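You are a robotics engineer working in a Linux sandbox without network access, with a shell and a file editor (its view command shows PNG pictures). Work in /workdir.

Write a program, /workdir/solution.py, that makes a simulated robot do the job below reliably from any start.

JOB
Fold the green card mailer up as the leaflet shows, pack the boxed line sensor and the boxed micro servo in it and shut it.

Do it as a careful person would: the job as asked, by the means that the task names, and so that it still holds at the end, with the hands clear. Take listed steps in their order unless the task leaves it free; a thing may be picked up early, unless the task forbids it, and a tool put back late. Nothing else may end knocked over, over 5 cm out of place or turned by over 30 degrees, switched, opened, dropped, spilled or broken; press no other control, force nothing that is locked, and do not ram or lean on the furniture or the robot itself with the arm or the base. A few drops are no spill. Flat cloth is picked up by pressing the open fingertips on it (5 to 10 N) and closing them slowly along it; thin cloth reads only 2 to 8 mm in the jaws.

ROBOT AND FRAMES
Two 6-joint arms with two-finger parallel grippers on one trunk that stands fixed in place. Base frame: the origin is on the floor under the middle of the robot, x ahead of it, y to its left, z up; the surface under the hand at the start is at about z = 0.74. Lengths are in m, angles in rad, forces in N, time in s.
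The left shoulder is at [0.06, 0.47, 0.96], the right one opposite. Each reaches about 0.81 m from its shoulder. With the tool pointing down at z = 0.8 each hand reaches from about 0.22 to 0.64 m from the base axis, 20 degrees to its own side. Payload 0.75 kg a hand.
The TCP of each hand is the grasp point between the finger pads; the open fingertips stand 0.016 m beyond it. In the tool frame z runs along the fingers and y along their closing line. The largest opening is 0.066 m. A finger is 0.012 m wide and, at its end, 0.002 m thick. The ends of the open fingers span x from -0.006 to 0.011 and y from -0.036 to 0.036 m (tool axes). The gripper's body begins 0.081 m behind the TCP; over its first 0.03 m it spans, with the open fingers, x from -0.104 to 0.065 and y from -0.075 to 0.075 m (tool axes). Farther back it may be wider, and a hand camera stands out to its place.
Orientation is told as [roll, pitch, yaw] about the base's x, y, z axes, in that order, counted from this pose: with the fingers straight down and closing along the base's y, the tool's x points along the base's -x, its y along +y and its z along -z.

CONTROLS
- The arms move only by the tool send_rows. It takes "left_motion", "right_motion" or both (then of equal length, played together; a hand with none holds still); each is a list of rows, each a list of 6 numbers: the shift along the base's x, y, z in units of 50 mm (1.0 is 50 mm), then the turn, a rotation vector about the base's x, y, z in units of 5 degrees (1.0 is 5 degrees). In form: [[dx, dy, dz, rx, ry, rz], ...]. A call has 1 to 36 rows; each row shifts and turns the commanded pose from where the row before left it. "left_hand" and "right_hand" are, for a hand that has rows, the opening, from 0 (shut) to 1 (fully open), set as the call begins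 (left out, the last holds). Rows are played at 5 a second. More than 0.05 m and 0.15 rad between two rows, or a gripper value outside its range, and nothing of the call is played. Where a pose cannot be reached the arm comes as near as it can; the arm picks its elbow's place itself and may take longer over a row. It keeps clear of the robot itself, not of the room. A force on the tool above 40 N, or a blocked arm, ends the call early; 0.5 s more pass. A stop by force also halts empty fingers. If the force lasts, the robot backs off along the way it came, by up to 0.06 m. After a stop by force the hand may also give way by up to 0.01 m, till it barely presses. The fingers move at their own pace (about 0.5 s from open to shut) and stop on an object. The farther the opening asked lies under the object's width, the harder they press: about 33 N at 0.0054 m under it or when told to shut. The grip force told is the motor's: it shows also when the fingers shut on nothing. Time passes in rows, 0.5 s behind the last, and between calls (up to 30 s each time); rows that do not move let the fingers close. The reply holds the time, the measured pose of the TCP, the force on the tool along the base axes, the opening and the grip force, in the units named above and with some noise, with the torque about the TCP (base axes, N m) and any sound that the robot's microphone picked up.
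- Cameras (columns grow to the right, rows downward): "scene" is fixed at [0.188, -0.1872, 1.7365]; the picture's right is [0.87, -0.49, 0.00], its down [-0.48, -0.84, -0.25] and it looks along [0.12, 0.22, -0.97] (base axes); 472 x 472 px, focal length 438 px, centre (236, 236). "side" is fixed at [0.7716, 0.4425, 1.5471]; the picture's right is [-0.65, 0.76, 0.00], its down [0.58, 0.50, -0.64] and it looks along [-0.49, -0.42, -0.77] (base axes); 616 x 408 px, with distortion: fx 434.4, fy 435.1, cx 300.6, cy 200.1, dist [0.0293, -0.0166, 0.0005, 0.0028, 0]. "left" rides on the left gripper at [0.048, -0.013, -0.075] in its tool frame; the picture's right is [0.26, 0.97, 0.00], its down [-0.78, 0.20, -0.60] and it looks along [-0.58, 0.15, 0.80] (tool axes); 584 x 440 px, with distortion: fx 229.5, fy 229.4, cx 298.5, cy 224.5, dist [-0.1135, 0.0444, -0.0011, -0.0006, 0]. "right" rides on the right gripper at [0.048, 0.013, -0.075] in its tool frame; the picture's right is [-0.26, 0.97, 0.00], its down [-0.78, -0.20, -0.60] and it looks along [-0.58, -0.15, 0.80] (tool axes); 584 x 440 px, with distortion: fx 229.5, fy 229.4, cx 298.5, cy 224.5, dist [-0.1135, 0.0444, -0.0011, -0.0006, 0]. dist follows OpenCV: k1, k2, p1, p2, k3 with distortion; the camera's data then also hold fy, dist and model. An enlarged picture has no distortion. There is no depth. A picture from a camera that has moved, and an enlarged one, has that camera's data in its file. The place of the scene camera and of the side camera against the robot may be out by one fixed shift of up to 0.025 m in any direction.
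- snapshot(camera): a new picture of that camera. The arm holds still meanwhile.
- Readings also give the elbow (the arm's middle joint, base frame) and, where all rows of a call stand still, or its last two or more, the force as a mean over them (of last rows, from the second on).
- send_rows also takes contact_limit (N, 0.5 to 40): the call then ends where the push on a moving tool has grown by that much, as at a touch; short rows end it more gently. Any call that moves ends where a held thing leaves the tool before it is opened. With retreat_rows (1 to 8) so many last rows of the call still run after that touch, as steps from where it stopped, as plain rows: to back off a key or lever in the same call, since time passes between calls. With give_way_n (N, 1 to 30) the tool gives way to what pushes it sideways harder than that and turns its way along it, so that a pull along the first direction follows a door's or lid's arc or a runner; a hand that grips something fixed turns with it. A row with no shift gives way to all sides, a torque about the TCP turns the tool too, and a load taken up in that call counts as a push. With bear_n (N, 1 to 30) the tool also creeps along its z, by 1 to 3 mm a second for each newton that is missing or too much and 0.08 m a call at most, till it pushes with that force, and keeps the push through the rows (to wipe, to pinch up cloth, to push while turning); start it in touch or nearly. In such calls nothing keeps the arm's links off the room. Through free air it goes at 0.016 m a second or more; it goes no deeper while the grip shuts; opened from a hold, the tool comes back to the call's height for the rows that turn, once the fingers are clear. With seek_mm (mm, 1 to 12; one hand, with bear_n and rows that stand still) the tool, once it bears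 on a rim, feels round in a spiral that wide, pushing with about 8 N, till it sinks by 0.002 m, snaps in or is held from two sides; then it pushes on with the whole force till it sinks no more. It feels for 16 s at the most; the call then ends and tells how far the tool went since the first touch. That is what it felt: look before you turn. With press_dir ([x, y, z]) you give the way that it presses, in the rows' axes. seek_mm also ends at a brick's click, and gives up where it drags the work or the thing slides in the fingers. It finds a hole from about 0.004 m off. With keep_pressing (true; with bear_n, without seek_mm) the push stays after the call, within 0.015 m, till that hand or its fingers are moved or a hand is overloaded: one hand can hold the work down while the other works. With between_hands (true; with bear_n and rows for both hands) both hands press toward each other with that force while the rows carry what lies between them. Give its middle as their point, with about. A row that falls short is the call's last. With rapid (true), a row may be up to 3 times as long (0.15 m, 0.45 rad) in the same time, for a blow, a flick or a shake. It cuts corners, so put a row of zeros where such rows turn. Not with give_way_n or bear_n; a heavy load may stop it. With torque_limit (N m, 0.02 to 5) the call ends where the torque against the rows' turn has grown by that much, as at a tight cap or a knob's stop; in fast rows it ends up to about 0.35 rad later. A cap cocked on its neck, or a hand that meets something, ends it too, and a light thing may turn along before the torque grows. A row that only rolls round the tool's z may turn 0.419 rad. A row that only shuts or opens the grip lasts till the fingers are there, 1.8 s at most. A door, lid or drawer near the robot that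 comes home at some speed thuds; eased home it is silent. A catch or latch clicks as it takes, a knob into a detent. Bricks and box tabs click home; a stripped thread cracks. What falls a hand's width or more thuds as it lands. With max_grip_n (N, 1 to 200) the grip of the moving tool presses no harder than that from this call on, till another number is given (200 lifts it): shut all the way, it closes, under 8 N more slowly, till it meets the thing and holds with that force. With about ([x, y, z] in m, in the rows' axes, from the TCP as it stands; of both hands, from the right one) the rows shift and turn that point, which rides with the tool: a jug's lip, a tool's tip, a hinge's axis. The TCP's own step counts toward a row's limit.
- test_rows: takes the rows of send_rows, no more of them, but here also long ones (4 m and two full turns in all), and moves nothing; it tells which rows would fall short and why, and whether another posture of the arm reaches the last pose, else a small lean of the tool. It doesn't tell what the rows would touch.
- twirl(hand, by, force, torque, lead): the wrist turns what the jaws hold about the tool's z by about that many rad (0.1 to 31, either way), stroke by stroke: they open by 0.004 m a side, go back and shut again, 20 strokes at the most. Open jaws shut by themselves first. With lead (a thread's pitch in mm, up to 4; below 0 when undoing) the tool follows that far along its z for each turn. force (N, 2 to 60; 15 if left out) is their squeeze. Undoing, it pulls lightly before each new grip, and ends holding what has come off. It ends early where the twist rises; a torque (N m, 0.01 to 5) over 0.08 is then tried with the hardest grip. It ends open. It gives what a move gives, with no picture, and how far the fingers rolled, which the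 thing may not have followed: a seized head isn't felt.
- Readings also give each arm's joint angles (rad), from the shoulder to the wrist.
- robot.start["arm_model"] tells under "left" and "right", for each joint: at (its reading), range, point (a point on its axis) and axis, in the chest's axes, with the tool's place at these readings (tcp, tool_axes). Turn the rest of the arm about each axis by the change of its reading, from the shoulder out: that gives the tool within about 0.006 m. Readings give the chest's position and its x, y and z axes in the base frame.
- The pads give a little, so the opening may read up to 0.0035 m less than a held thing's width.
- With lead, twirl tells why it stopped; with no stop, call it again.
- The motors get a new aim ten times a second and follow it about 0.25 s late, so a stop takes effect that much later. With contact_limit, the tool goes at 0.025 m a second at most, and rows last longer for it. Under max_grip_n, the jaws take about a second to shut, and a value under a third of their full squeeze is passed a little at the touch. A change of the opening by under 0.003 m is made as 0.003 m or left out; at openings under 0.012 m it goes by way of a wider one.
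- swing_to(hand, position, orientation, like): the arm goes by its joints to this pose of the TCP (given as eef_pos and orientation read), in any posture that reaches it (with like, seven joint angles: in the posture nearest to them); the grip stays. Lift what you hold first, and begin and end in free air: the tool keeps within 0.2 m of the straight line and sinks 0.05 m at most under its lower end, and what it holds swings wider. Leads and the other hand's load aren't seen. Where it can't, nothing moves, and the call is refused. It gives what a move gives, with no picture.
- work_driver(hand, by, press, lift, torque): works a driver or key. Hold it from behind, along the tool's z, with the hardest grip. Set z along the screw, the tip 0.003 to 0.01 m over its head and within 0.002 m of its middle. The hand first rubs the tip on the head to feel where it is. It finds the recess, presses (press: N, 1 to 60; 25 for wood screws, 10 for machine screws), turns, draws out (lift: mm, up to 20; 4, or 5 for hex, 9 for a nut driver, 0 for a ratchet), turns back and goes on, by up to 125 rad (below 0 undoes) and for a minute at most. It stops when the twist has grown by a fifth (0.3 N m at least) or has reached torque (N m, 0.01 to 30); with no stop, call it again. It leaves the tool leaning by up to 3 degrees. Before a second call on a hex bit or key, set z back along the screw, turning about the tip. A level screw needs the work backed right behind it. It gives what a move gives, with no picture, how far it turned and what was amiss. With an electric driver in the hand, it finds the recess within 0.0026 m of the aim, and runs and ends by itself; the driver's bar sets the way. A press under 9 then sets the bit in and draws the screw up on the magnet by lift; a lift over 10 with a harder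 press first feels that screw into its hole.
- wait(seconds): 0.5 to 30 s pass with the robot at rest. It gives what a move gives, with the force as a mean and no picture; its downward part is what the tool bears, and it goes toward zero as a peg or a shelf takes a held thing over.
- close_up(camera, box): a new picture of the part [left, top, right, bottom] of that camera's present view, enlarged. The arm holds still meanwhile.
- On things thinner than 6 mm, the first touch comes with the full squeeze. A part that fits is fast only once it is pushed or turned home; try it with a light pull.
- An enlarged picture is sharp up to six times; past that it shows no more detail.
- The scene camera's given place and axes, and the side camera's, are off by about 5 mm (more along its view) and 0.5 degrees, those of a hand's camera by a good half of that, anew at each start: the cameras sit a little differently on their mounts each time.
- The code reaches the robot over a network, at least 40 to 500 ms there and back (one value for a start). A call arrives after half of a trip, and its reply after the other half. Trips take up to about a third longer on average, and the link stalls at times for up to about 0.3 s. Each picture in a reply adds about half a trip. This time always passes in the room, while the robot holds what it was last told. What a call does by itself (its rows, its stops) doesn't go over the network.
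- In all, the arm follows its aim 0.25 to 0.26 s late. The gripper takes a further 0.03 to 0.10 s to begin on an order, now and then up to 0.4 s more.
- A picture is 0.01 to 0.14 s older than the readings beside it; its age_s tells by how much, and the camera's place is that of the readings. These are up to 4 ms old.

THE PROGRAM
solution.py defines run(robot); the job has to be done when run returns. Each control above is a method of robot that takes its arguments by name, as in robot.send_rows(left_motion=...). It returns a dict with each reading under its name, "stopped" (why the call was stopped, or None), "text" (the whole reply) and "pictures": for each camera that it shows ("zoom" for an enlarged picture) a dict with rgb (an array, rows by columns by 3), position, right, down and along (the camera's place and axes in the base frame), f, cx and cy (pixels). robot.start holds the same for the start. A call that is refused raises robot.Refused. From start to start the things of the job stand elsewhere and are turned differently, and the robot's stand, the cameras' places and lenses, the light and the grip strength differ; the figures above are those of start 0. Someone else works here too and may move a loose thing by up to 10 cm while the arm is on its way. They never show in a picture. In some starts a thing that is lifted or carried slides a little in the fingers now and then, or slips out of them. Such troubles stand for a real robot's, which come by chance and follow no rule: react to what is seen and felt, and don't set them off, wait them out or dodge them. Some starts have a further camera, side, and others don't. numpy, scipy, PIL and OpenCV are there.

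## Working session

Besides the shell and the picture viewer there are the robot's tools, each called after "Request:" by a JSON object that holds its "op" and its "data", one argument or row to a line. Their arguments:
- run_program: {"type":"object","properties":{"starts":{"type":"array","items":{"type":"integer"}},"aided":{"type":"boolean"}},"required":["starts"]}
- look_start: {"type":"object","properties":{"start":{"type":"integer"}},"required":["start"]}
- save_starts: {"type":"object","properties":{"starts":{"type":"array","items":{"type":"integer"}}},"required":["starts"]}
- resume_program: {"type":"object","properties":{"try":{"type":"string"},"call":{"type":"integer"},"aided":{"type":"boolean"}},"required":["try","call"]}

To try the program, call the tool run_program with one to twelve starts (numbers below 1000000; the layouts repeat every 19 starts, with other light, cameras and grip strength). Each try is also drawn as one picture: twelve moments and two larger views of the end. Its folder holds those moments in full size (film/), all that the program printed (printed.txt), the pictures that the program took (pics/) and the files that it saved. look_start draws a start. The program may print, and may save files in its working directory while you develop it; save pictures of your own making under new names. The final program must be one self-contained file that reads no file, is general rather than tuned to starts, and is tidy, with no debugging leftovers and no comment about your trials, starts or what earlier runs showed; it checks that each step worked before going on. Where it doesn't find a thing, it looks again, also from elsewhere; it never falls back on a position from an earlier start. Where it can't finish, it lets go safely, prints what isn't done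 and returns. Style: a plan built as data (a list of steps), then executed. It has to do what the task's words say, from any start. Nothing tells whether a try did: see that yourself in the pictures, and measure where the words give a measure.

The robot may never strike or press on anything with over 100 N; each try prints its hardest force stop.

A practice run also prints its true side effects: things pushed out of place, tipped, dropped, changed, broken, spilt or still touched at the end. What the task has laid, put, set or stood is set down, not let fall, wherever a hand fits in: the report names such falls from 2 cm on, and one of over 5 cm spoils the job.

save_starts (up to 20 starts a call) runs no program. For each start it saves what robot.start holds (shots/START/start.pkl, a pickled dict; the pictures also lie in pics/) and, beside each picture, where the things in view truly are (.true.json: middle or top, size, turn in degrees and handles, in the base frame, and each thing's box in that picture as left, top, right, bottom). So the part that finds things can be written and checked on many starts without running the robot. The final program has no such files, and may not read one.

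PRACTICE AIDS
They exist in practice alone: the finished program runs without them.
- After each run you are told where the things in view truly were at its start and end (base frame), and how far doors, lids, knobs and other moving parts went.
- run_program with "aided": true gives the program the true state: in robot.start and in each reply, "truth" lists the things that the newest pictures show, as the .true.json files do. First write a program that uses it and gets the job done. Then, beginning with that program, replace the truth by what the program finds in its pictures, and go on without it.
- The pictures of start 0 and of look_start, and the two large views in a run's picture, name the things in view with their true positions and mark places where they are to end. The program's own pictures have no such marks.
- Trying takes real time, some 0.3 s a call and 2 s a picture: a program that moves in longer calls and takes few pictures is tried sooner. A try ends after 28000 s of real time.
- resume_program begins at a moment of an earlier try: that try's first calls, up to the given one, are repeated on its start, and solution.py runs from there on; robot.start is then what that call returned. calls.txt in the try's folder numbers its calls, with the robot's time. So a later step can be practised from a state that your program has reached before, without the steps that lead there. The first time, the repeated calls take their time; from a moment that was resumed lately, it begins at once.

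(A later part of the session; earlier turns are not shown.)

```bash
cd /workdir/f; cat -n g_moves.py | sed -n 1,260p
```

```text
     1	# ---------------------------------------------------------------------------------------------------- manoeuvres
     2	
     3	FRONT_HINGE, BACK_HINGE = np.array([-54, 0, HALF_CARD]), np.array([54.1, 0, HALF_CARD])
     4	SIDE_HINGE, WALL_HEIGHT, LID_LENGTH = np.array([0, 93.3, HALF_CARD]), 59, 104.4
     5	ON_FLAP = leaning(0, -33, 180)
     6	ON_FLOOR = leaning(-14, -17, 270)
     7	INTO_TRAY = leaning(-14, 0, 270)
     8	
     9	
    10	def pad(point, axes, finger, gap, push=(0, 0, 0)):
    11	    """The waypoint that puts the tip of one finger (+1 or -1 along the tool's y) at the point."""
    12	    return Waypoint(np.array(point, float) - finger * gap / 2 * axes[:, 1], axes, push)
    13	
    14	
    15	def on_arc(hinge, flat, angle, radius, behind=0.0, raised=Z):
    16	    """A point just behind a panel that has turned from the direction flat towards raised, and its direction."""
    17	    c, s = cos_sin(angle)
    18	    return hinge + radius * (c * flat + s * raised) + behind * (s * flat - c * raised), c * flat + s * raised
    19	
    20	
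    21	def sweep(waypoint_at, start, end, count=4):
    22	    return [waypoint_at(*values) for values in np.linspace(start, end, count + 1)[1:]]
    23	
    24	
    25	def pin(u, v, axes, force):
    26	    """Set the fingertips on flat card, then press."""
    27	    return [((u, v, 5), axes), ((u, v, 5), axes, (0, 0, -force))]
    28	
    29	
    30	def raise_wing(site):
    31	    """Roll a wing up by friction on one finger pad, to get a handle on the blank."""
    32	    hinge, length, force = np.array([177, 81.85, HALF_CARD]), 50.45, (10, 12, 8)[site.attempt % 3]
    33	    axes, on_lid, start = leaning(0, 14, 90), leaning(-25, -22, 90), max(site.bend('wing'), 0)
    34	    edge, outward = on_arc(hinge, V, start, length, 1.5 if start < 8 else 5)
    35	
    36	    def beside(out, up, push=(0, 0, 0)):
    37	        return pad(edge + out * V + up * Z, axes, 1, FULL_GAP, push)
    38	
    39	    def rolled(angle, squeeze, dip=0):
    40	        point, direction = on_arc(hinge, V, angle, length - 0.6 * dip, 1.2 if start < 8 else 4)
    41	        return pad(point, leaning(-dip, 14, 90), 1, FULL_GAP, -squeeze * direction)
    42	
    43	    site.approach([beside(3, 87)], [((174, -45, 80), on_lid)], FULL_GAP, 0)
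    44	    site.move(100, [beside(3, 15)], [((174, -45, 18), on_lid)], trim=True, rest=1)
    45	    site.move(100, [beside(3, 7)], [((174, -45, 10), on_lid)], trim=True, rest=1)
    46	    site.move(30, [beside(3, 0, -4 * Z * (start < 8))], pin(174, -45, on_lid, 24), rest=1)
    47	    braced = ((174, -45, 5), on_lid, (0, force / 2, -24))
    48	    site.move(20, [beside(0, 0, -force * outward - 2 * Z)], [braced], rest=1)
    49	    lift = [rolled(angle, force) for angle in range(10, 51, 10) if angle > start]
    50	    site.move(40, lift + [rolled(62, 7, 3), rolled(75, 4, 6), rolled(90, 2, 8), rolled(104, 0.5, 10)],
    51	              [braced] * len(lift) + pin(174, -45, on_lid, 20)[1:], rest=1)
    52	    site.move(100, [pad((177, 100, 60), axes, 1, FULL_GAP), pad((177, 130, 70), axes, 1, FULL_GAP), ((150, 180, 110), axes)],
    53	              [((174, -45, 8), on_lid), ((174, -45, 50), on_lid), ((150, -90, 90), on_lid)])
    54	
    55	
    56	def on_wing(front, back, wing, slew=0, depth=28):
    57	    """The hand on the wing, with the blank turned up about the front crease and the lid about the back crease."""
    58	    point, axes = on_panel('left wing', {'back': back, 'left wing': wing}, (180, 81.85 + depth, 0),
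    59	                           turn(Z, -slew) @ frame(-V, Z))
    60	    tilt = turn(V, -front)
    61	    return Waypoint(FRONT_HINGE + tilt @ (point - FRONT_HINGE), tilt @ axes)
    62	
    63	
    64	def cranking(hinge, front, back, wing, slew, pull, drive):
    65	    tip, axes, _ = on_wing(front, back, wing, slew)
    66	    outward = unit((tip - hinge) * (1, 0, 1))
    67	    return Waypoint(tip, axes, pull * outward + drive * np.cross(outward, V))
    68	
    69	
    70	def crease_walls(site):
    71	    """With the wing as a handle, crank the blank about the front crease and then about the back crease."""
    72	    wing, on_front, on_base = min(44, site.bend('wing')), leaning(0, -40, 180), leaning(-28, -14, 180)
    73	    front, back = partial(cranking, FRONT_HINGE), partial(cranking, BACK_HINGE, 0)
    74	    far = on_wing(0, 0, wing, 0, 90)
    75	    site.approach([far._replace(tip=far.tip + 20 * Z)], [((-76, -60, 110), on_front), ((-76, 0, 45), on_front)], 27, 0)
    76	    site.move(150, [on_wing(0, 0, wing, 0, 66)], [((-76, 0, 14), on_front)], trim=True, rest=1)
    77	    site.move(60, [on_wing(0, 0, wing)], pin(-76, 0, on_front, 22), rest=1)
    78	    site.move(100, [on_wing(0, 0, wing)], gap=0, rest=3)
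    79	    if not 0.5 < site.arm.gap < 5:
    80	        raise Setback('the wing is not between the fingers')
    81	    site.move(100, sweep(front, (0, 0, wing, 0, 0, 0), (25, 12, 25, 0, 2, 1)))
    82	    site.move(150, sweep(front, (25, 12, 25, 0, 2, 1), (70, 10, 15, 0, 3, 1)), rest=2)
    83	    site.move(150, sweep(front, (70, 10, 15, 0, 3, 1), (30, 8, 25, 0, 0, 0)))
    84	    site.move(100, [on_wing(30, 8, 25)] * 2 + sweep(on_wing, (30, 8, 25), (0, 8, 30), 3),
    85	              [((-76, 0, 8), on_front), ((-76, -15, 50), on_front), ((-50, -30, 60), leaning(-8, -8, 180)),
    86	               ((-18, -40, 50), on_base), ((-18, -40, 14), on_base)], rest=1)
    87	    site.move(50, hold=pin(-18, -40, on_base, 24), rest=1)
    88	    site.move(100, sweep(back, (8, 30, 0, 0, 0), (28, 25, 4, 3, 1.5), 2) + sweep(back, (28, 25, 4, 3, 1.5), (55, 18, 10, 3, 1), 3))
    89	    site.move(100, sweep(back, (55, 18, 10, 3, 1), (110, 10, 24, 2, 1.2), 5), rest=1)
    90	    site.move(100, sweep(back, (110, 10, 24, 2, 1.2), (110, -20, 24, 2, 1.2), 3), rest=1)  # straightens the wing again
    91	    site.rig.wait(3)
    92	    site.move(120, sweep(back, (110, -20, 24, 2, 1.2), (95, 3, 20, 1, 0.5), 2) + sweep(back, (95, 3, 20, 1, 0.5), (60, 3, 15, 0, 0)))
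    93	    site.move(100, [on_wing(0, 60, 3, 15)], gap=33, rest=2)
    94	    site.move(150, [on_wing(0, 60, 3, 15, 80), on_wing(0, 60, 3, 15, 120)],
    95	              [((-18, -40, 10), on_base), ((-25, -70, 70), on_base)])
    96	
    97	
    98	def behind_lid(angle, radius, v, rise, lean, twist):
    99	    """Shut fingers that reach in from the side and lie against the outside of the back wall or the lid."""
   100	    up = on_arc(0, U, angle - twist, 0)[1]
   101	    out = np.cross(V, up)
   102	    (c, s), (c2, s2) = cos_sin(rise), cos_sin(lean)
   103	    return Waypoint(on_arc(BACK_HINGE + v * V, U, angle, radius, 3)[0], frame(-(c2 * (c * V + s * up) + s2 * out), -out))
   104	
   105	
   106	def set_back_wall(site):
   107	    """Push the back wall far past upright and hold it there, so that it springs back to upright."""
   108	    start = np.clip(site.bend('back') - 5, 40, 74)
   109	    pressing = behind_lid(140, 52, 45, 50, 15, 50).axes
   110	
   111	    def on_wall(angle, radius, force=0):
   112	        return Waypoint(on_arc(BACK_HINGE + 45 * V, U, angle, radius, 3.5)[0], pressing, force * np.array([-0.3, 0, -1]))
   113	
   114	    site.approach([behind_lid(start, 125, 215, 26, 7, 0)], [((0, -190, 60), ON_FLAP)], 0, FULL_GAP)
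   115	    site.move(150, [behind_lid(start - 2, 115, 165, 26, 7, 0)], [((0, -182, 14), ON_FLAP)], trim=True, rest=1)
   116	    site.move(100, [behind_lid(start - 1, 112, 120, 26, 7, 0), behind_lid(start, 112, 68, 26, 7, 0)],
   117	              pin(0, -182, ON_FLAP, 16), rest=1)
   118	    site.move(100, sweep(behind_lid, (start, 112, 68, 26, 7, 0), (105, 110, 50, 35, 20, 15), 5)
   119	              + sweep(behind_lid, (105, 110, 50, 35, 20, 15), (128, 105, 45, 45, 15, 35), 3), rest=1)
   120	    site.move(80, [on_wall(131, 80), on_wall(135, 52, 2)], rest=1)
   121	    site.move(40, [on_wall(142, 52, 6), on_wall(152, 52, 14)], rest=2)
   122	    site.rig.wait(12)
   123	    site.move(100, [on_wall(138, 52, 2), on_wall(128, 75), behind_lid(112, 105, 50, 38, 20, 20)]
   124	              + sweep(behind_lid, (112, 105, 50, 38, 20, 20), (76, 105, 55, 25, 12, 0), 3))
   125	    site.move(150, [behind_lid(76, 105, 170, 25, 12, 0), behind_lid(76, 115, 215, 25, 12, 0)],
   126	              [((0, -182, 8), ON_FLAP), ((0, -190, 60), ON_FLAP)])
   127	
   128	
   129	def set_front_wall(site):
   130	    """The same for the front wall, with the pad of one finger."""
   131	    gap, v, upright, start, on_flap = 50, -55, leaning(0, 12, 180), site.bend('front'), leaning(0, -40, 180)
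   132	    before = np.array([-62 - WALL_HEIGHT * cos_sin(start)[0], v, 12 if start < 50 else 30])
   133	
   134	    def on_wall(angle, du, down=0, inward=0, radius=50):
   135	        point = on_arc(FRONT_HINGE + v * V, -U, angle, radius, 1.5)[0]
   136	        return pad(point, leaning(du, 16, 180), 1, gap, (inward, 0, -down))
   137	
   138	    site.approach([((-50, 150, 130), leaning(0, 20, 180)), pad(before * (1, 1, 0) + (0, 40, 95), upright, 1, gap)],
   139	                  [((0, -180, 60), on_flap)], gap, FULL_GAP)
   140	    site.move(100, [pad(before + 45 * Z, upright, 1, gap)], [((0, -166, 14), on_flap)], trim=True, rest=1)
   141	    site.move(100, [pad(before + 20 * Z, upright, 1, gap), pad(before, upright, 1, gap)], pin(0, -166, on_flap, 19), rest=1)
   142	    rising = [before + 9 * U, (-95, v, 26), (-78, v, 42)] if start < 50 else []
   143	    site.move(50, [pad(point, upright, 1, gap) for point in rising] + [on_wall(90, -8, 0, 2.5)], rest=1)
   144	    site.job.follow({'front': 85})
   145	    site.move(50, [on_wall(110, -12, 1, 2.5), on_wall(130, -16, 2.5, 2), on_wall(142, -20, 6, 2), on_wall(152, -20, 14, 4)], rest=2)
   146	    site.rig.wait(12)
   147	    site.move(100, sweep(on_wall, (150, -20), (80, -8)) + [on_wall(82, -8, radius=90), ((-60, 40, 120), leaning(-8, 16, 180))],
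   148	              pin(0, -166, on_flap, 19)[1:] * 4 + [((0, -166, 8), on_flap), ((0, -190, 60), on_flap)])
   149	
   150	
   151	def set_ear(end, site):
   152	    """Bend an ear far inwards with the slanted fingertips, low down so that its wall stays upright."""
   153	    name, sign, on_floor = f'left {end} ear', 1 if end == 'back' else -1, INTO_TRAY
   154	    angles = (-62, -25, 10, 45, 75, 100, 125, 150)
   155	    leans = (-10, -12, -18, -25, -31, -31, -31, -31) if end == 'back' else (-4, -9, -12, -10, -6, -2, 2, 4)
   156	
   157	    def on_ear(angle, force=0.0):
   158	        axes = leaning(np.interp(angle, angles, leans), np.interp(angle, (-25, 45), (54, 48)) if end == 'back' else 48, 30)
   159	        wall = np.interp(angle, (75, 150), (88, 84))
   160	        point, panel = on_panel(name, {end: wall, name: angle}, (sign * 67, 127.9, 0))
   161	        behind = -panel[:, 2]
   162	        margin = HALF_CARD + 4.85 * abs(behind @ axes[:, 0]) + 1.3 * abs(behind @ axes[:, 1])
   163	        return Waypoint(point + margin * behind, axes, -force * behind)
   164	
   165	    start = np.clip(site.bend(f'{end} ear') - 30, -62, 50)
   166	    first = on_ear(start)
   167	    clear = first.tip + (20, 3, 0) if end == 'back' else first.tip + (-5, 10, 0)
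   168	    outside = clear + (sign * 8, 45, 8)
   169	    site.approach([(outside + (0, 25, 50), first.axes)],
   170	                  [((-30, -170, 130), leaning(-10, -10, 240)), ((-12, -35, 90), on_floor)], 0, 50)
   171	    site.move(120, [(outside, first.axes)], [((-2, -35, 14), on_floor)], trim=True, rest=1)
   172	    site.move(60, [(clear, first.axes)], pin(-2, -35, on_floor, 20))
   173	    site.move(60, [first] + [on_ear(angle, 0.7) for angle in angles if angle > start + 10], rest=1)
   174	    site.make_up(on_ear(150, 0.7))
   175	    site.rig.wait(10)
   176	    last = on_ear(98)
   177	    site.move(80, [on_ear(120), last, (last.tip + 35 * V, last.axes)])
   178	    site.move(150, [((0, 150, 40), leaning(-10, 48, 30)), ((-10, 190, 80), leaning(-10, 48, 30))],
   179	              [((-2, -35, 8), on_floor), ((-12, -45, 95), on_floor)])
   180	
   181	
   182	def nudge_front_wall(site):
   183	    """Folding the ears lets the front wall sink outwards a little: push it upright again."""
   184	    axes = leaning(-18, 25, 90)
   185	    site.approach([((-70, 150, 150), axes), ((-88, 60, 85), axes)],
   186	                  [((-30, -170, 160), leaning(-10, -10, 240)), ((-8, -40, 100), INTO_TRAY)], 0, 50)
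   187	    site.move(120, [((-84, 55, 48), axes)], [((2, -40, 14), INTO_TRAY)], trim=True, rest=1)
   188	    site.move(60, hold=pin(2, -40, INTO_TRAY, 15))
   189	    site.move(40, [((-57.5, 55, 48), axes, U)], rest=3)
   190	    site.move(150, [((-75, 55, 50), axes), ((-80, 70, 100), axes), ((-70, 160, 160), axes)],
   191	              [((2, -40, 14), INTO_TRAY), ((-12, -45, 100), INTO_TRAY), ((-25, -110, 160), INTO_TRAY)])
   192	
   193	
   194	def raise_side(site):
   195	    """Get a fingertip under a side flap, lift it upright, and break the crease at the top of the outer wall."""
   196	    edge, force, axes, steep = 216.9, (6, 8, 5)[site.attempt % 3], leaning(0, 14, 270), leaning(-12, 24, 270)
   197	
   198	    def at(v, z, push=(0, 0, 0)):
   199	        return pad((0, v, z), axes, -1, FULL_GAP, push)
   200	
   201	    def braced(side_push, down=22):
   202	        return [((0, -33, 5), ON_FLOOR, (0, side_push, -down))]
   203	
   204	    def under(angle, radius, inward, drive, du=0, dv=14, gap=FULL_GAP):
   205	        point, direction = on_arc(SIDE_HINGE, V, angle, radius, 1.5)
   206	        return pad(point, leaning(du, dv, 270), -1, gap, drive * np.cross(U, direction) - inward * direction)
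   207	
   208	    def above_top(angle, drive):
   209	        point, direction = on_arc(SIDE_HINGE + WALL_HEIGHT * Z, V, 90 + angle, 29, 1.5)
   210	        return pad(point, steep, -1, 50, drive * np.cross(U, direction))
   211	
   212	    site.approach([((-10, 210, 150), leaning(-5, 10, 280)), at(edge + 3, 57)],
   213	                  [((-20, -170, 170), leaning(-10, -10, 260)), ((-14, -33, 95), ON_FLOOR)], FULL_GAP, 0)
   214	    site.move(100, [at(edge + 3, 15)], [((0, -33, 18), ON_FLOOR)], trim=True, rest=1)
   215	    site.move(100, [at(edge + 3, 7)], [((0, -33, 10), ON_FLOOR)], trim=True, rest=1)
   216	    site.move(30, [at(edge + 3, 0, (0, 0, -4))], pin(0, -33, ON_FLOOR, 22), rest=1)
   217	    site.move(20, [at(edge, 0, (0, -force, -2))], braced(force / 2), rest=1)
   218	    site.move(20, [at(edge - 1.5, 15, (0, -force, 0))], rest=4)
   219	    site.move(40, [at(edge + 6, 15), at(edge + 5, 5), at(edge + 3, 0, (0, 0, -3))], braced(0), rest=1)
   220	    site.move(20, [at(edge - 2, 0, (0, -2.5, -1))], rest=1)
   221	    site.move(40, [under(5, 121, 2.5, 1), under(15, 120, 2.5, 1.3), under(25, 119, 2, 1.3), under(35, 118, 1, 1)], rest=1)
   222	    site.move(100, [under(50, 112, 0, 0.5, -4), under(65, 104, 0, 0.5, -8, 16), under(80, 95, 0, 1, -12, 20, 60),
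   223	                    under(90, 90, 0, 1.5, -12, 24, 50)], gap=50, rest=1)
   224	    site.move(40, [above_top(10, 3), above_top(25, 5)], braced(3), rest=1)
   225	    site.move(40, [above_top(40, 4), above_top(55, 3)], braced(1), rest=1)
   226	    site.move(120, [above_top(20, 0), under(80, 105, 0, 0, -12, 20, 50), under(62, 135, 0, 0, -12, 18, 50),
   227	                    pad((-3, 165, 140), leaning(-14, 18, 270), 1, 48)], braced(0, 16))
   228	    site.move(150, [((-20, 230, 170), leaning(-8, 10, 290))],
   229	              [((0, -33, 8), ON_FLOOR), ((-14, -40, 100), ON_FLOOR), ((-25, -110, 160), ON_FLOOR)])
   230	
   231	
   232	def roll_side(site):
   233	    """Roll the inner wall over the ears with one finger, then squeeze the double wall between both. The tabs reach
   234	    their slots only if the ears lie low, so the other hand holds the back wall upright meanwhile."""
   235	    axes, on_lid = INTO_TRAY, leaning(28, -50, 330)
   236	    curled = np.clip(site.bend('top') + site.bend('inner') - 35, 0, 70) / 4
   237	    overhead = [((-20, -170, 170), leaning(-10, -10, 260)), ((-14, -33, 95), ON_FLOOR)]
   238	    round_the_wing = [((10, -210, 170), leaning(0, -40, 320)), ((105, -185, 125), on_lid), ((108, -78, 85), on_lid)]
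   239	
   240	    def inner_finger(v, z, dv, gap=48):
   241	        return pad((-3, v, z), leaning(-14, dv, 270), 1, gap)
   242	
   243	    site.approach([((-10, 230, 170), leaning(-8, 12, 280)), inner_finger(182, 130, 18)], overhead, 48, 0)
   244	    site.move(150, [inner_finger(182, 88 - curled, 19)], [((0, -33, 14), ON_FLOOR)], trim=True, rest=1)
   245	    site.move(50, hold=pin(0, -33, ON_FLOOR, 16))
   246	    site.move(70, [inner_finger(143, 90 - curled, 22), inner_finger(108, 96 - 1.2 * curled, 20),
   247	                   inner_finger(77, 90 - curled, 16)], rest=1)
   248	    site.move(50, [inner_finger(60, 80 - curled / 2, 12), inner_finger(52, 68, 7)], rest=1)
   249	    site.move(120, hold=[((0, -33, 8), ON_FLOOR), ((-12, -42, 80), ON_FLOOR), ((-15, -100, 140), ON_FLOOR)])
   250	    site.move(200, hold=round_the_wing[:2], by_joints=True)
   251	    site.move(120, hold=round_the_wing[2:], trim=True, rest=1)
   252	    site.move(50, hold=[((62, -78, 85), on_lid)], rest=2)
   253	    site.move(50, [inner_finger(52, 46, 2)], rest=1)
   254	    site.move(50, [inner_finger(58, 28, 0, 38)], gap=38, rest=1)
   255	    site.move(40, [((-3, 82, 26), axes, (0, 0, -1)), ((-3, 83, 10), axes, (0, 0, -3))], gap=27, rest=2)
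   256	    for _ in range(3):
   257	        site.move(50, [((-3, 88, 9), axes, (0, 0, -1))], gap=0, rest=5)
   258	        if site.arm.gap < 12:
   259	            break
   260	        site.move(50, [((-3, 84, 8), axes, (0, 0, -3))], gap=24, rest=2)
```

```bash
cd /workdir/f; cat -n g_moves.py | sed -n 260,490p
```

```text
   260	        site.move(50, [((-3, 84, 8), axes, (0, 0, -3))], gap=24, rest=2)
   261	    site.move(150, hold=round_the_wing[:0:-1])
   262	    site.move(200, hold=round_the_wing[:1] + overhead[:1] + [((-14, -45, 110), ON_FLOOR)], by_joints=True)
   263	    site.move(120, hold=[((0, -40, 14), ON_FLOOR)])
   264	    site.move(50, hold=pin(0, -40, ON_FLOOR, 12))
   265	    site.move(50, [((-3, 90, 12), axes)], gap=30, rest=2)
   266	    site.move(50, [((-3, 104, 20), leaning(-14, 5, 270))], gap=FULL_GAP, rest=1)
   267	    site.move(100, [((-18, 108, 100), leaning(-14, 8, 270)), ((-20, 170, 150), leaning(-14, 8, 280))])
   268	    site.move(150, hold=[((0, -40, 8), ON_FLOOR), ((-14, -45, 100), ON_FLOOR), ((-25, -110, 160), ON_FLOOR)])
   269	
   270	
   271	def seat_tabs(site):
   272	    """Press on top of the double wall until its two tabs click into the base."""
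   273	    axes, u, heard = leaning(-14, 6, 0), (0, -28, 24)[site.attempt % 3], site.rig.clicks
   274	    site.approach([((u - 12, 110, 110), axes)], gap=0)
   275	    site.move(100, [((u - 2, 86, 72), axes)], trim=True, rest=1)
   276	    site.move(30, [((u, 86, 62), axes), ((u, 86, 62), axes, (0, 0, -18))], rest=2)
   277	    site.move(100, [((u, 86, 66), axes), ((u - 15, 110, 120), axes)])
   278	    site.job.clicks[site.hand] += site.rig.clicks - heard
   279	
   280	
   281	def grasp_axes(hand, pose):
   282	    """Closing across the part, whichever way round is easier on the wrist."""
   283	    def strain(axes):
   284	        joints = joints_for(hand, np.r_[pose[:2], 90], axes)
   285	        return np.inf if joints is None else abs(joints[5] + 0.9)
   286	
   287	    return min((turn(Z, pose[2] + half) @ INTO_TRAY for half in (0, 180)), key=strain)
   288	
   289	
   290	def pick_up(job, part):
   291	    """Find a part, look at it again from close by, and grip it. Returns the hand and the part's pose."""
   292	    rig, pose = job.rig, job.locate(part)
   293	    hand = 'left' if pose[1] > 0 else 'right'
   294	    for _ in range(3):
   295	        axes = grasp_axes(hand, pose)
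   296	        rig.move({hand: [(np.r_[pose[:2], 75] + 62 * axes[:, 0], axes)]}, 220, {hand: FULL_GAP}, rest=1, by_joints=True)
   297	        guess, pose = pose, find_part(rig.look(hand), part, pose, 110)
   298	        if pose is None:
   299	            raise Setback(f'the {part.name} is no longer there')
   300	        if np.linalg.norm((pose - guess)[:2]) < 15:
   301	            break
   302	    job.parts[part], axes = pose, grasp_axes(hand, pose)
   303	    rig.move({hand: [(np.r_[pose[:2], 45], axes), (np.r_[pose[:2], 30], axes)]}, 120, trim=True, rest=1)
   304	    rig.move({hand: [(np.r_[pose[:2], 6], axes)]}, 50, rest=1)
   305	    rig.move({hand: [(np.r_[pose[:2], 6], axes)]}, 50, {hand: 0}, rest=5, max_grip_n=25)
   306	    if abs(rig.arms[hand].gap - part.size[1] + 1) > 3.5:
   307	        raise Setback(f'the {part.name} is not between the fingers')
   308	    return hand, pose
   309	
   310	
   311	def put_down(rig, hand, part, point, axes):
   312	    rig.move({hand: [(point + 8 * Z, axes, -Z)]}, 60, rest=2, carrying=True)
   313	    rig.move({hand: [(point + 9 * Z, axes)]}, 60, {hand: part.size[1] + 10}, rest=2, max_grip_n=200)
   314	    rig.move({hand: [(point + 45 * Z, axes)]}, 120)
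   315	
   316	
   317	def set_aside(part, site):
   318	    """Carry a part, just above the bench, out of the way of the flaps and the hands."""
   319	    hand, pose = pick_up(site.job, part)
   320	    axes, place = site.rig.arms[hand].pose()[1], np.array([np.clip(pose[0], 370, 400), 375 * SIGN[hand], 0])
   321	    site.rig.move({hand: [(np.r_[pose[:2], 15], axes), (place + 15 * Z, axes)]}, 100, carrying=True)
   322	    put_down(site.rig, hand, part, place - 3 * Z, axes)
   323	    site.job.locate(part)
   324	
   325	
   326	def pack(part, site):
   327	    """Lay a part in its half of the tray, lengthwise from front to back."""
   328	    job, rig = site.job, site.rig
   329	    hand, pose = pick_up(job, part)
   330	    site, v, axes = Site(job, hand, 0), part.berth * SIGN[hand], INTO_TRAY
   331	    gripped = rig.arms[hand].pose()[1]
   332	    rig.move({hand: [(np.r_[pose[:2], 95], gripped)]}, 120, carrying=True)
   333	    site.move(150, [((-15, 160, 100), axes), ((-10, v, 100), axes), ((0, v, 80), axes)], trim=True, rest=1, carrying=True)
   334	    site.move(60, [((4, v, 40), axes)], carrying=True)
   335	    berth = site.place(((5, v, 0), axes), hand)
   336	    put_down(rig, hand, part, berth.tip, berth.axes)
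   337	    site.move(150, [((-12, v, 100), axes), ((-30, 160, 140), axes)])
   338	
   339	
   340	def set_wing(site):
   341	    """Push a wing of the upright lid round with one finger, then squeeze it against the lid between both."""
   342	    job, gap, on_floor = site.job, 60, leaning(-14, -14, 270)
   343	    lane = SIGN[site.hand] * job.lane() + 4
   344	    start, drive = site.bend('wing'), 3 if site.bend('wing') < 20 else 1
   345	
   346	    def side_on(slew):
   347	        return turn(Z, slew) @ leaning(0, 54, 0)
   348	
   349	    def on_wing_at(angle, slew, force=0.0, u=58, radius=39):
   350	        point, direction = on_arc(np.array([u, 81.85, 112]), V, angle, radius, 1.5, -U)
   351	        return pad(point, side_on(slew), -1, gap, force * np.cross(Z, direction))
   352	
   353	    site.approach([((60, 230, 150), side_on(0)), ((110, 210, 125), side_on(0))],
   354	                  [((-40, -190, 150), leaning(-10, -10, 240)), ((-24, lane, 100), on_floor)], gap, 0)
   355	    site.move(120, [pad((100, 165, 112), side_on(0), -1, gap)], [((-2, lane, 28), on_floor)], trim=True, rest=1)
   356	    site.move(50, [on_wing_at(-25, -8, 0, 68)], pin(-2, lane, on_floor, 20))
   357	    site.move(40, [on_wing_at(0, -6, 0.5), on_wing_at(25, 0, drive, 52)], rest=int(start < 20))
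   358	    site.move(60, [on_wing_at(50, 0, 1, 52), on_wing_at(75, 0, 1, 54), on_wing_at(100, -4, 1), on_wing_at(132, -10, 1, 60, 40)], rest=1)
   359	    corner = np.array([55, 49, 112])
   360	    site.move(50, [(corner + (4, 2, 0), side_on(-10))], gap=40, rest=1)
   361	    site.move(50, [(corner, side_on(-10))], gap=23, rest=2)
   362	    site.rig.wait(10)
   363	    site.move(80, [(corner, side_on(-10))], gap=50, rest=1)
   364	    site.move(80, [(corner + (-10, 75, 10), side_on(-10))])
   365	    site.move(150, [((20, 160, 130), side_on(-10)), ((-10, 200, 140), side_on(-10))],
   366	              [((-2, lane, 8), on_floor), ((-26, lane, 95), on_floor), ((-60, -60, 120), on_floor)])
   367	
   368	
   369	LID_HINGE = on_arc(BACK_HINGE, U, 85, WALL_HEIGHT)[0]
   370	ON_LEDGE = leaning(8, -42, 90)
   371	TO_LEDGE = [((-30, -220, 150), leaning(0, -30, 150)), ((0, -125, 100), ON_LEDGE)]
   372	OFF_LEDGE = [((0, -92, 64), ON_LEDGE), ((0, -130, 110), ON_LEDGE)]
   373	
   374	
   375	def over_lid(tip_forward):
   376	    return turn(V, -tip_forward) @ leaning(0, np.interp(tip_forward, (0, 30), (31, 8)), 0)
   377	
   378	
   379	def hold_ledge(site, work):
   380	    """Pin the tray by the top of its far side wall, clear of the lid's way."""
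   381	    site.move(100, work, [((0, -99, 72), ON_LEDGE)], trim=True, rest=1)
   382	    site.move(20, hold=[((0, -93, 65), ON_LEDGE), ((0, -91, 63), ON_LEDGE), ((0, -91, 60), ON_LEDGE, (0, 1, -18))], rest=2)
   383	
   384	
   385	def crease_tuck(site):
   386	    """Take the tuck flap in the fork of the fingers from above and turn it forwards."""
   387	    crease = on_arc(LID_HINGE, -U, 98, LID_LENGTH)[0]
   388	    edge = on_panel('tuck', site.job.fold, (271, 0, 0))[0]
   389	
   390	    def fork(angle, radius=12):
   391	        return Waypoint(on_arc(crease, Z, max(angle - 8, 0), radius, 0, -U)[0], over_lid(angle))
   392	
   393	    site.approach([((-20, 170, 250), over_lid(15)), (edge + (0, 10, 40), over_lid(0))], TO_LEDGE, 60, 9)
   394	    hold_ledge(site, [(edge + 14 * Z, over_lid(0))])
   395	    site.move(80, [fork(0)])
   396	    site.move(50, [fork(0), fork(12), fork(40)], gap=7, rest=1)
   397	    site.move(80, [fork(65), fork(88)], rest=3)
   398	    site.move(100, [fork(65), fork(40)])
   399	    site.move(100, [fork(40, 70)], gap=24, rest=1)
   400	    site.move(150, [fork(40, 85), ((-20, 150, 240), over_lid(20))], OFF_LEDGE)
   401	
   402	
   403	def shut_lid(site):
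   404	    """Grip the corner of lid and tuck flap, swing it down so that the flap goes in behind the front wall, and press."""
   405	    gap, wide, bent = 40, 62, 116
   406	
   407	    def on_tuck(angle, radius, force=0.0, lid=0):
   408	        axes = over_lid(np.interp(angle, (20, 65), (10, 0)))
   409	        point, panel = on_panel('tuck', {'back': 85, 'lid': lid, 'tuck': angle}, (217.4 + radius, 0, -HALF_CARD))
   410	        return pad(point - 2 * np.cross(V, axes[:, 1]), axes, -1, wide, force * panel[:, 2])
   411	
   412	    def on_corner(ajar, tip_forward, push):
   413	        axes, (corner, along_lid) = over_lid(tip_forward), on_arc(LID_HINGE, -U, ajar, LID_LENGTH)
   414	        along_tuck, across = on_arc(0, -U, ajar - bent, 0)[1], axes[:, 1]
   415	        out_of_lid, out_of_tuck = np.cross(V, along_lid), np.cross(V, along_tuck)
   416	        reach = gap * across - HALF_CARD * (out_of_lid - out_of_tuck)
   417	        down_lid = np.linalg.solve(np.column_stack([-along_lid, -along_tuck])[[0, 2]], reach[[0, 2]])[0]
   418	        return pad(corner - down_lid * along_lid + HALF_CARD * out_of_lid - 2 * np.cross(V, across), axes, 1, gap, push)
   419	
   420	    def on_lid(ajar, radius, tip_forward, force):
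   421	        point, along_lid = on_arc(LID_HINGE, -U, ajar, radius, -3.5)
   422	        return pad(point, over_lid(tip_forward), 1, gap, -force * np.cross(V, along_lid))
   423	
   424	    start = site.bend('tuck')
   425	    site.approach([((-20, 170, 250), over_lid(15)), ((45, 10, 255), over_lid(10))], TO_LEDGE, wide, 9)
   426	    hold_ledge(site, [on_tuck(start - 25, 52)])
   427	    site.move(50, [on_tuck(start, 42), on_tuck(65, 42, 1.5, 3), on_tuck(90, 42, 2, 5), on_tuck(106, 42, 2, 5)], rest=1)
   428	    site.move(50, [on_corner(86, 0, (0, 0, -2))], gap=gap, rest=1)
   429	    site.move(50, [on_corner(70, 0, (-1, 0, -3)), on_corner(55, 6, (-0.5, 0, -3.5)), on_corner(40, 20, (0, 0, -3)),
   430	                   on_corner(30, 29, (0.5, 0, -3)), on_corner(20, 36, (0.5, 0, -3))], rest=1)
   431	    site.move(50, [on_corner(14, 38, (0.5, 0, -3))], rest=1)
   432	    site.move(50, [on_lid(12, 80, 10, 2)], rest=1)
   433	    site.move(50, [on_lid(6, 84, 3, 2.5), on_lid(0, 86, 0, 6)], rest=1)
   434	    site.rig.wait(12)
   435	    site.move(80, [((-50, 0, 70), over_lid(0)), ((-50, 40, 130), over_lid(0))], rest=2)
   436	    site.move(100, hold=OFF_LEDGE)
   437	
   438	
   439	def drag_blank(job, goal):
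   440	    """Slide the blank with the fingertips of both hands pressed on panels that lie flat."""
   441	    spots = [(0, 182)]
   442	    if max(job.fold['back'], job.fold['left wing']) < 15:
   443	        spots += [(40, 135), (85, 110), (165, 70)]
   444	    stages = np.linspace(job.pose, goal, 5)
   445	
   446	    def track(hand, spot):
   447	        return np.array([turn(Z, pose[2]) @ (spot[0], SIGN[hand] * spot[1], 5) + (*pose[:2], 0) for pose in stages])
   448	
   449	    def comfort(pair):
   450	        left, right = (track(hand, spot) for hand, spot in zip(HANDS, pair))
   451	        x = np.r_[left[:, 0], right[:, 0]]
   452	        return min(x.min() - 270, 540 - x.max(), (left - right)[:, 1].min() - 190, 50) + 0.1 * (pair[0][1] + pair[1][1])
   453	
   454	    pair = max(((a, b) for a in spots for b in spots), key=comfort)
   455	    paths = {}
   456	    for hand, spot in zip(HANDS, pair):
   457	        points, axes = track(hand, spot), mirrored((Z, leaning(-6, 25, 0)), hand).axes
   458	        push = 3 * unit(points[-1] - points[0] + 1e-6) - 7 * Z
   459	        paths[hand] = [Waypoint(point, turn(Z, pose[2] - stages[2][2]) @ axes, push) for point, pose in zip(points, stages)]
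   460	
   461	    def at(stage, height, push=0 * Z):
   462	        return {hand: [(path[stage].tip + height * Z, path[stage].axes, push)] for hand, path in paths.items()}
   463	
   464	    job.rig.move(at(0, 75), 200, dict.fromkeys(HANDS, 0), by_joints=True)
   465	    job.glance()
   466	    job.rig.move(at(0, 9), 100, trim=True, rest=1)
   467	    job.rig.move(at(0, 0), 50)
   468	    job.rig.move(at(0, 0, -7 * Z), 50)
   469	    job.rig.move({hand: path[1:] for hand, path in paths.items()}, 50, rest=2)
   470	    job.pose = np.array(goal, float)
   471	    job.rig.move(at(-1, 3), 50)
   472	    job.rig.move(at(-1, 75), 120)
   473	
   474	
   475	def carry_tray(job, goal):
   476	    """Slide the tray by its front wall."""
   477	    site, axes = Site(job, None, 0), leaning(-6, 14, 0)
   478	    point = on_arc(FRONT_HINGE + 22 * V, -U, job.fold['front'], 25)[0]
   479	    site.approach([((-60, 150, 170), axes), (point + (-8, 18, 75), axes)], gap=30)
   480	    site.move(100, [(point + (-4, 10, 45), axes)], trim=True, rest=1)
   481	    site.move(80, [(point, axes)])
   482	    site.move(80, [(point, axes)], gap=0, rest=3)
   483	    stages = np.linspace(job.pose, goal, 4)[1:]
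   484	    for job.pose in stages:
   485	        site.move(80, [(point + Z, axes)])
   486	    site.move(80, [(point, axes)], gap=30, rest=2)
   487	    site.move(120, [(point + (-8, 18, 75), axes), ((-60, 150, 170), axes)])
   488	
   489	
```

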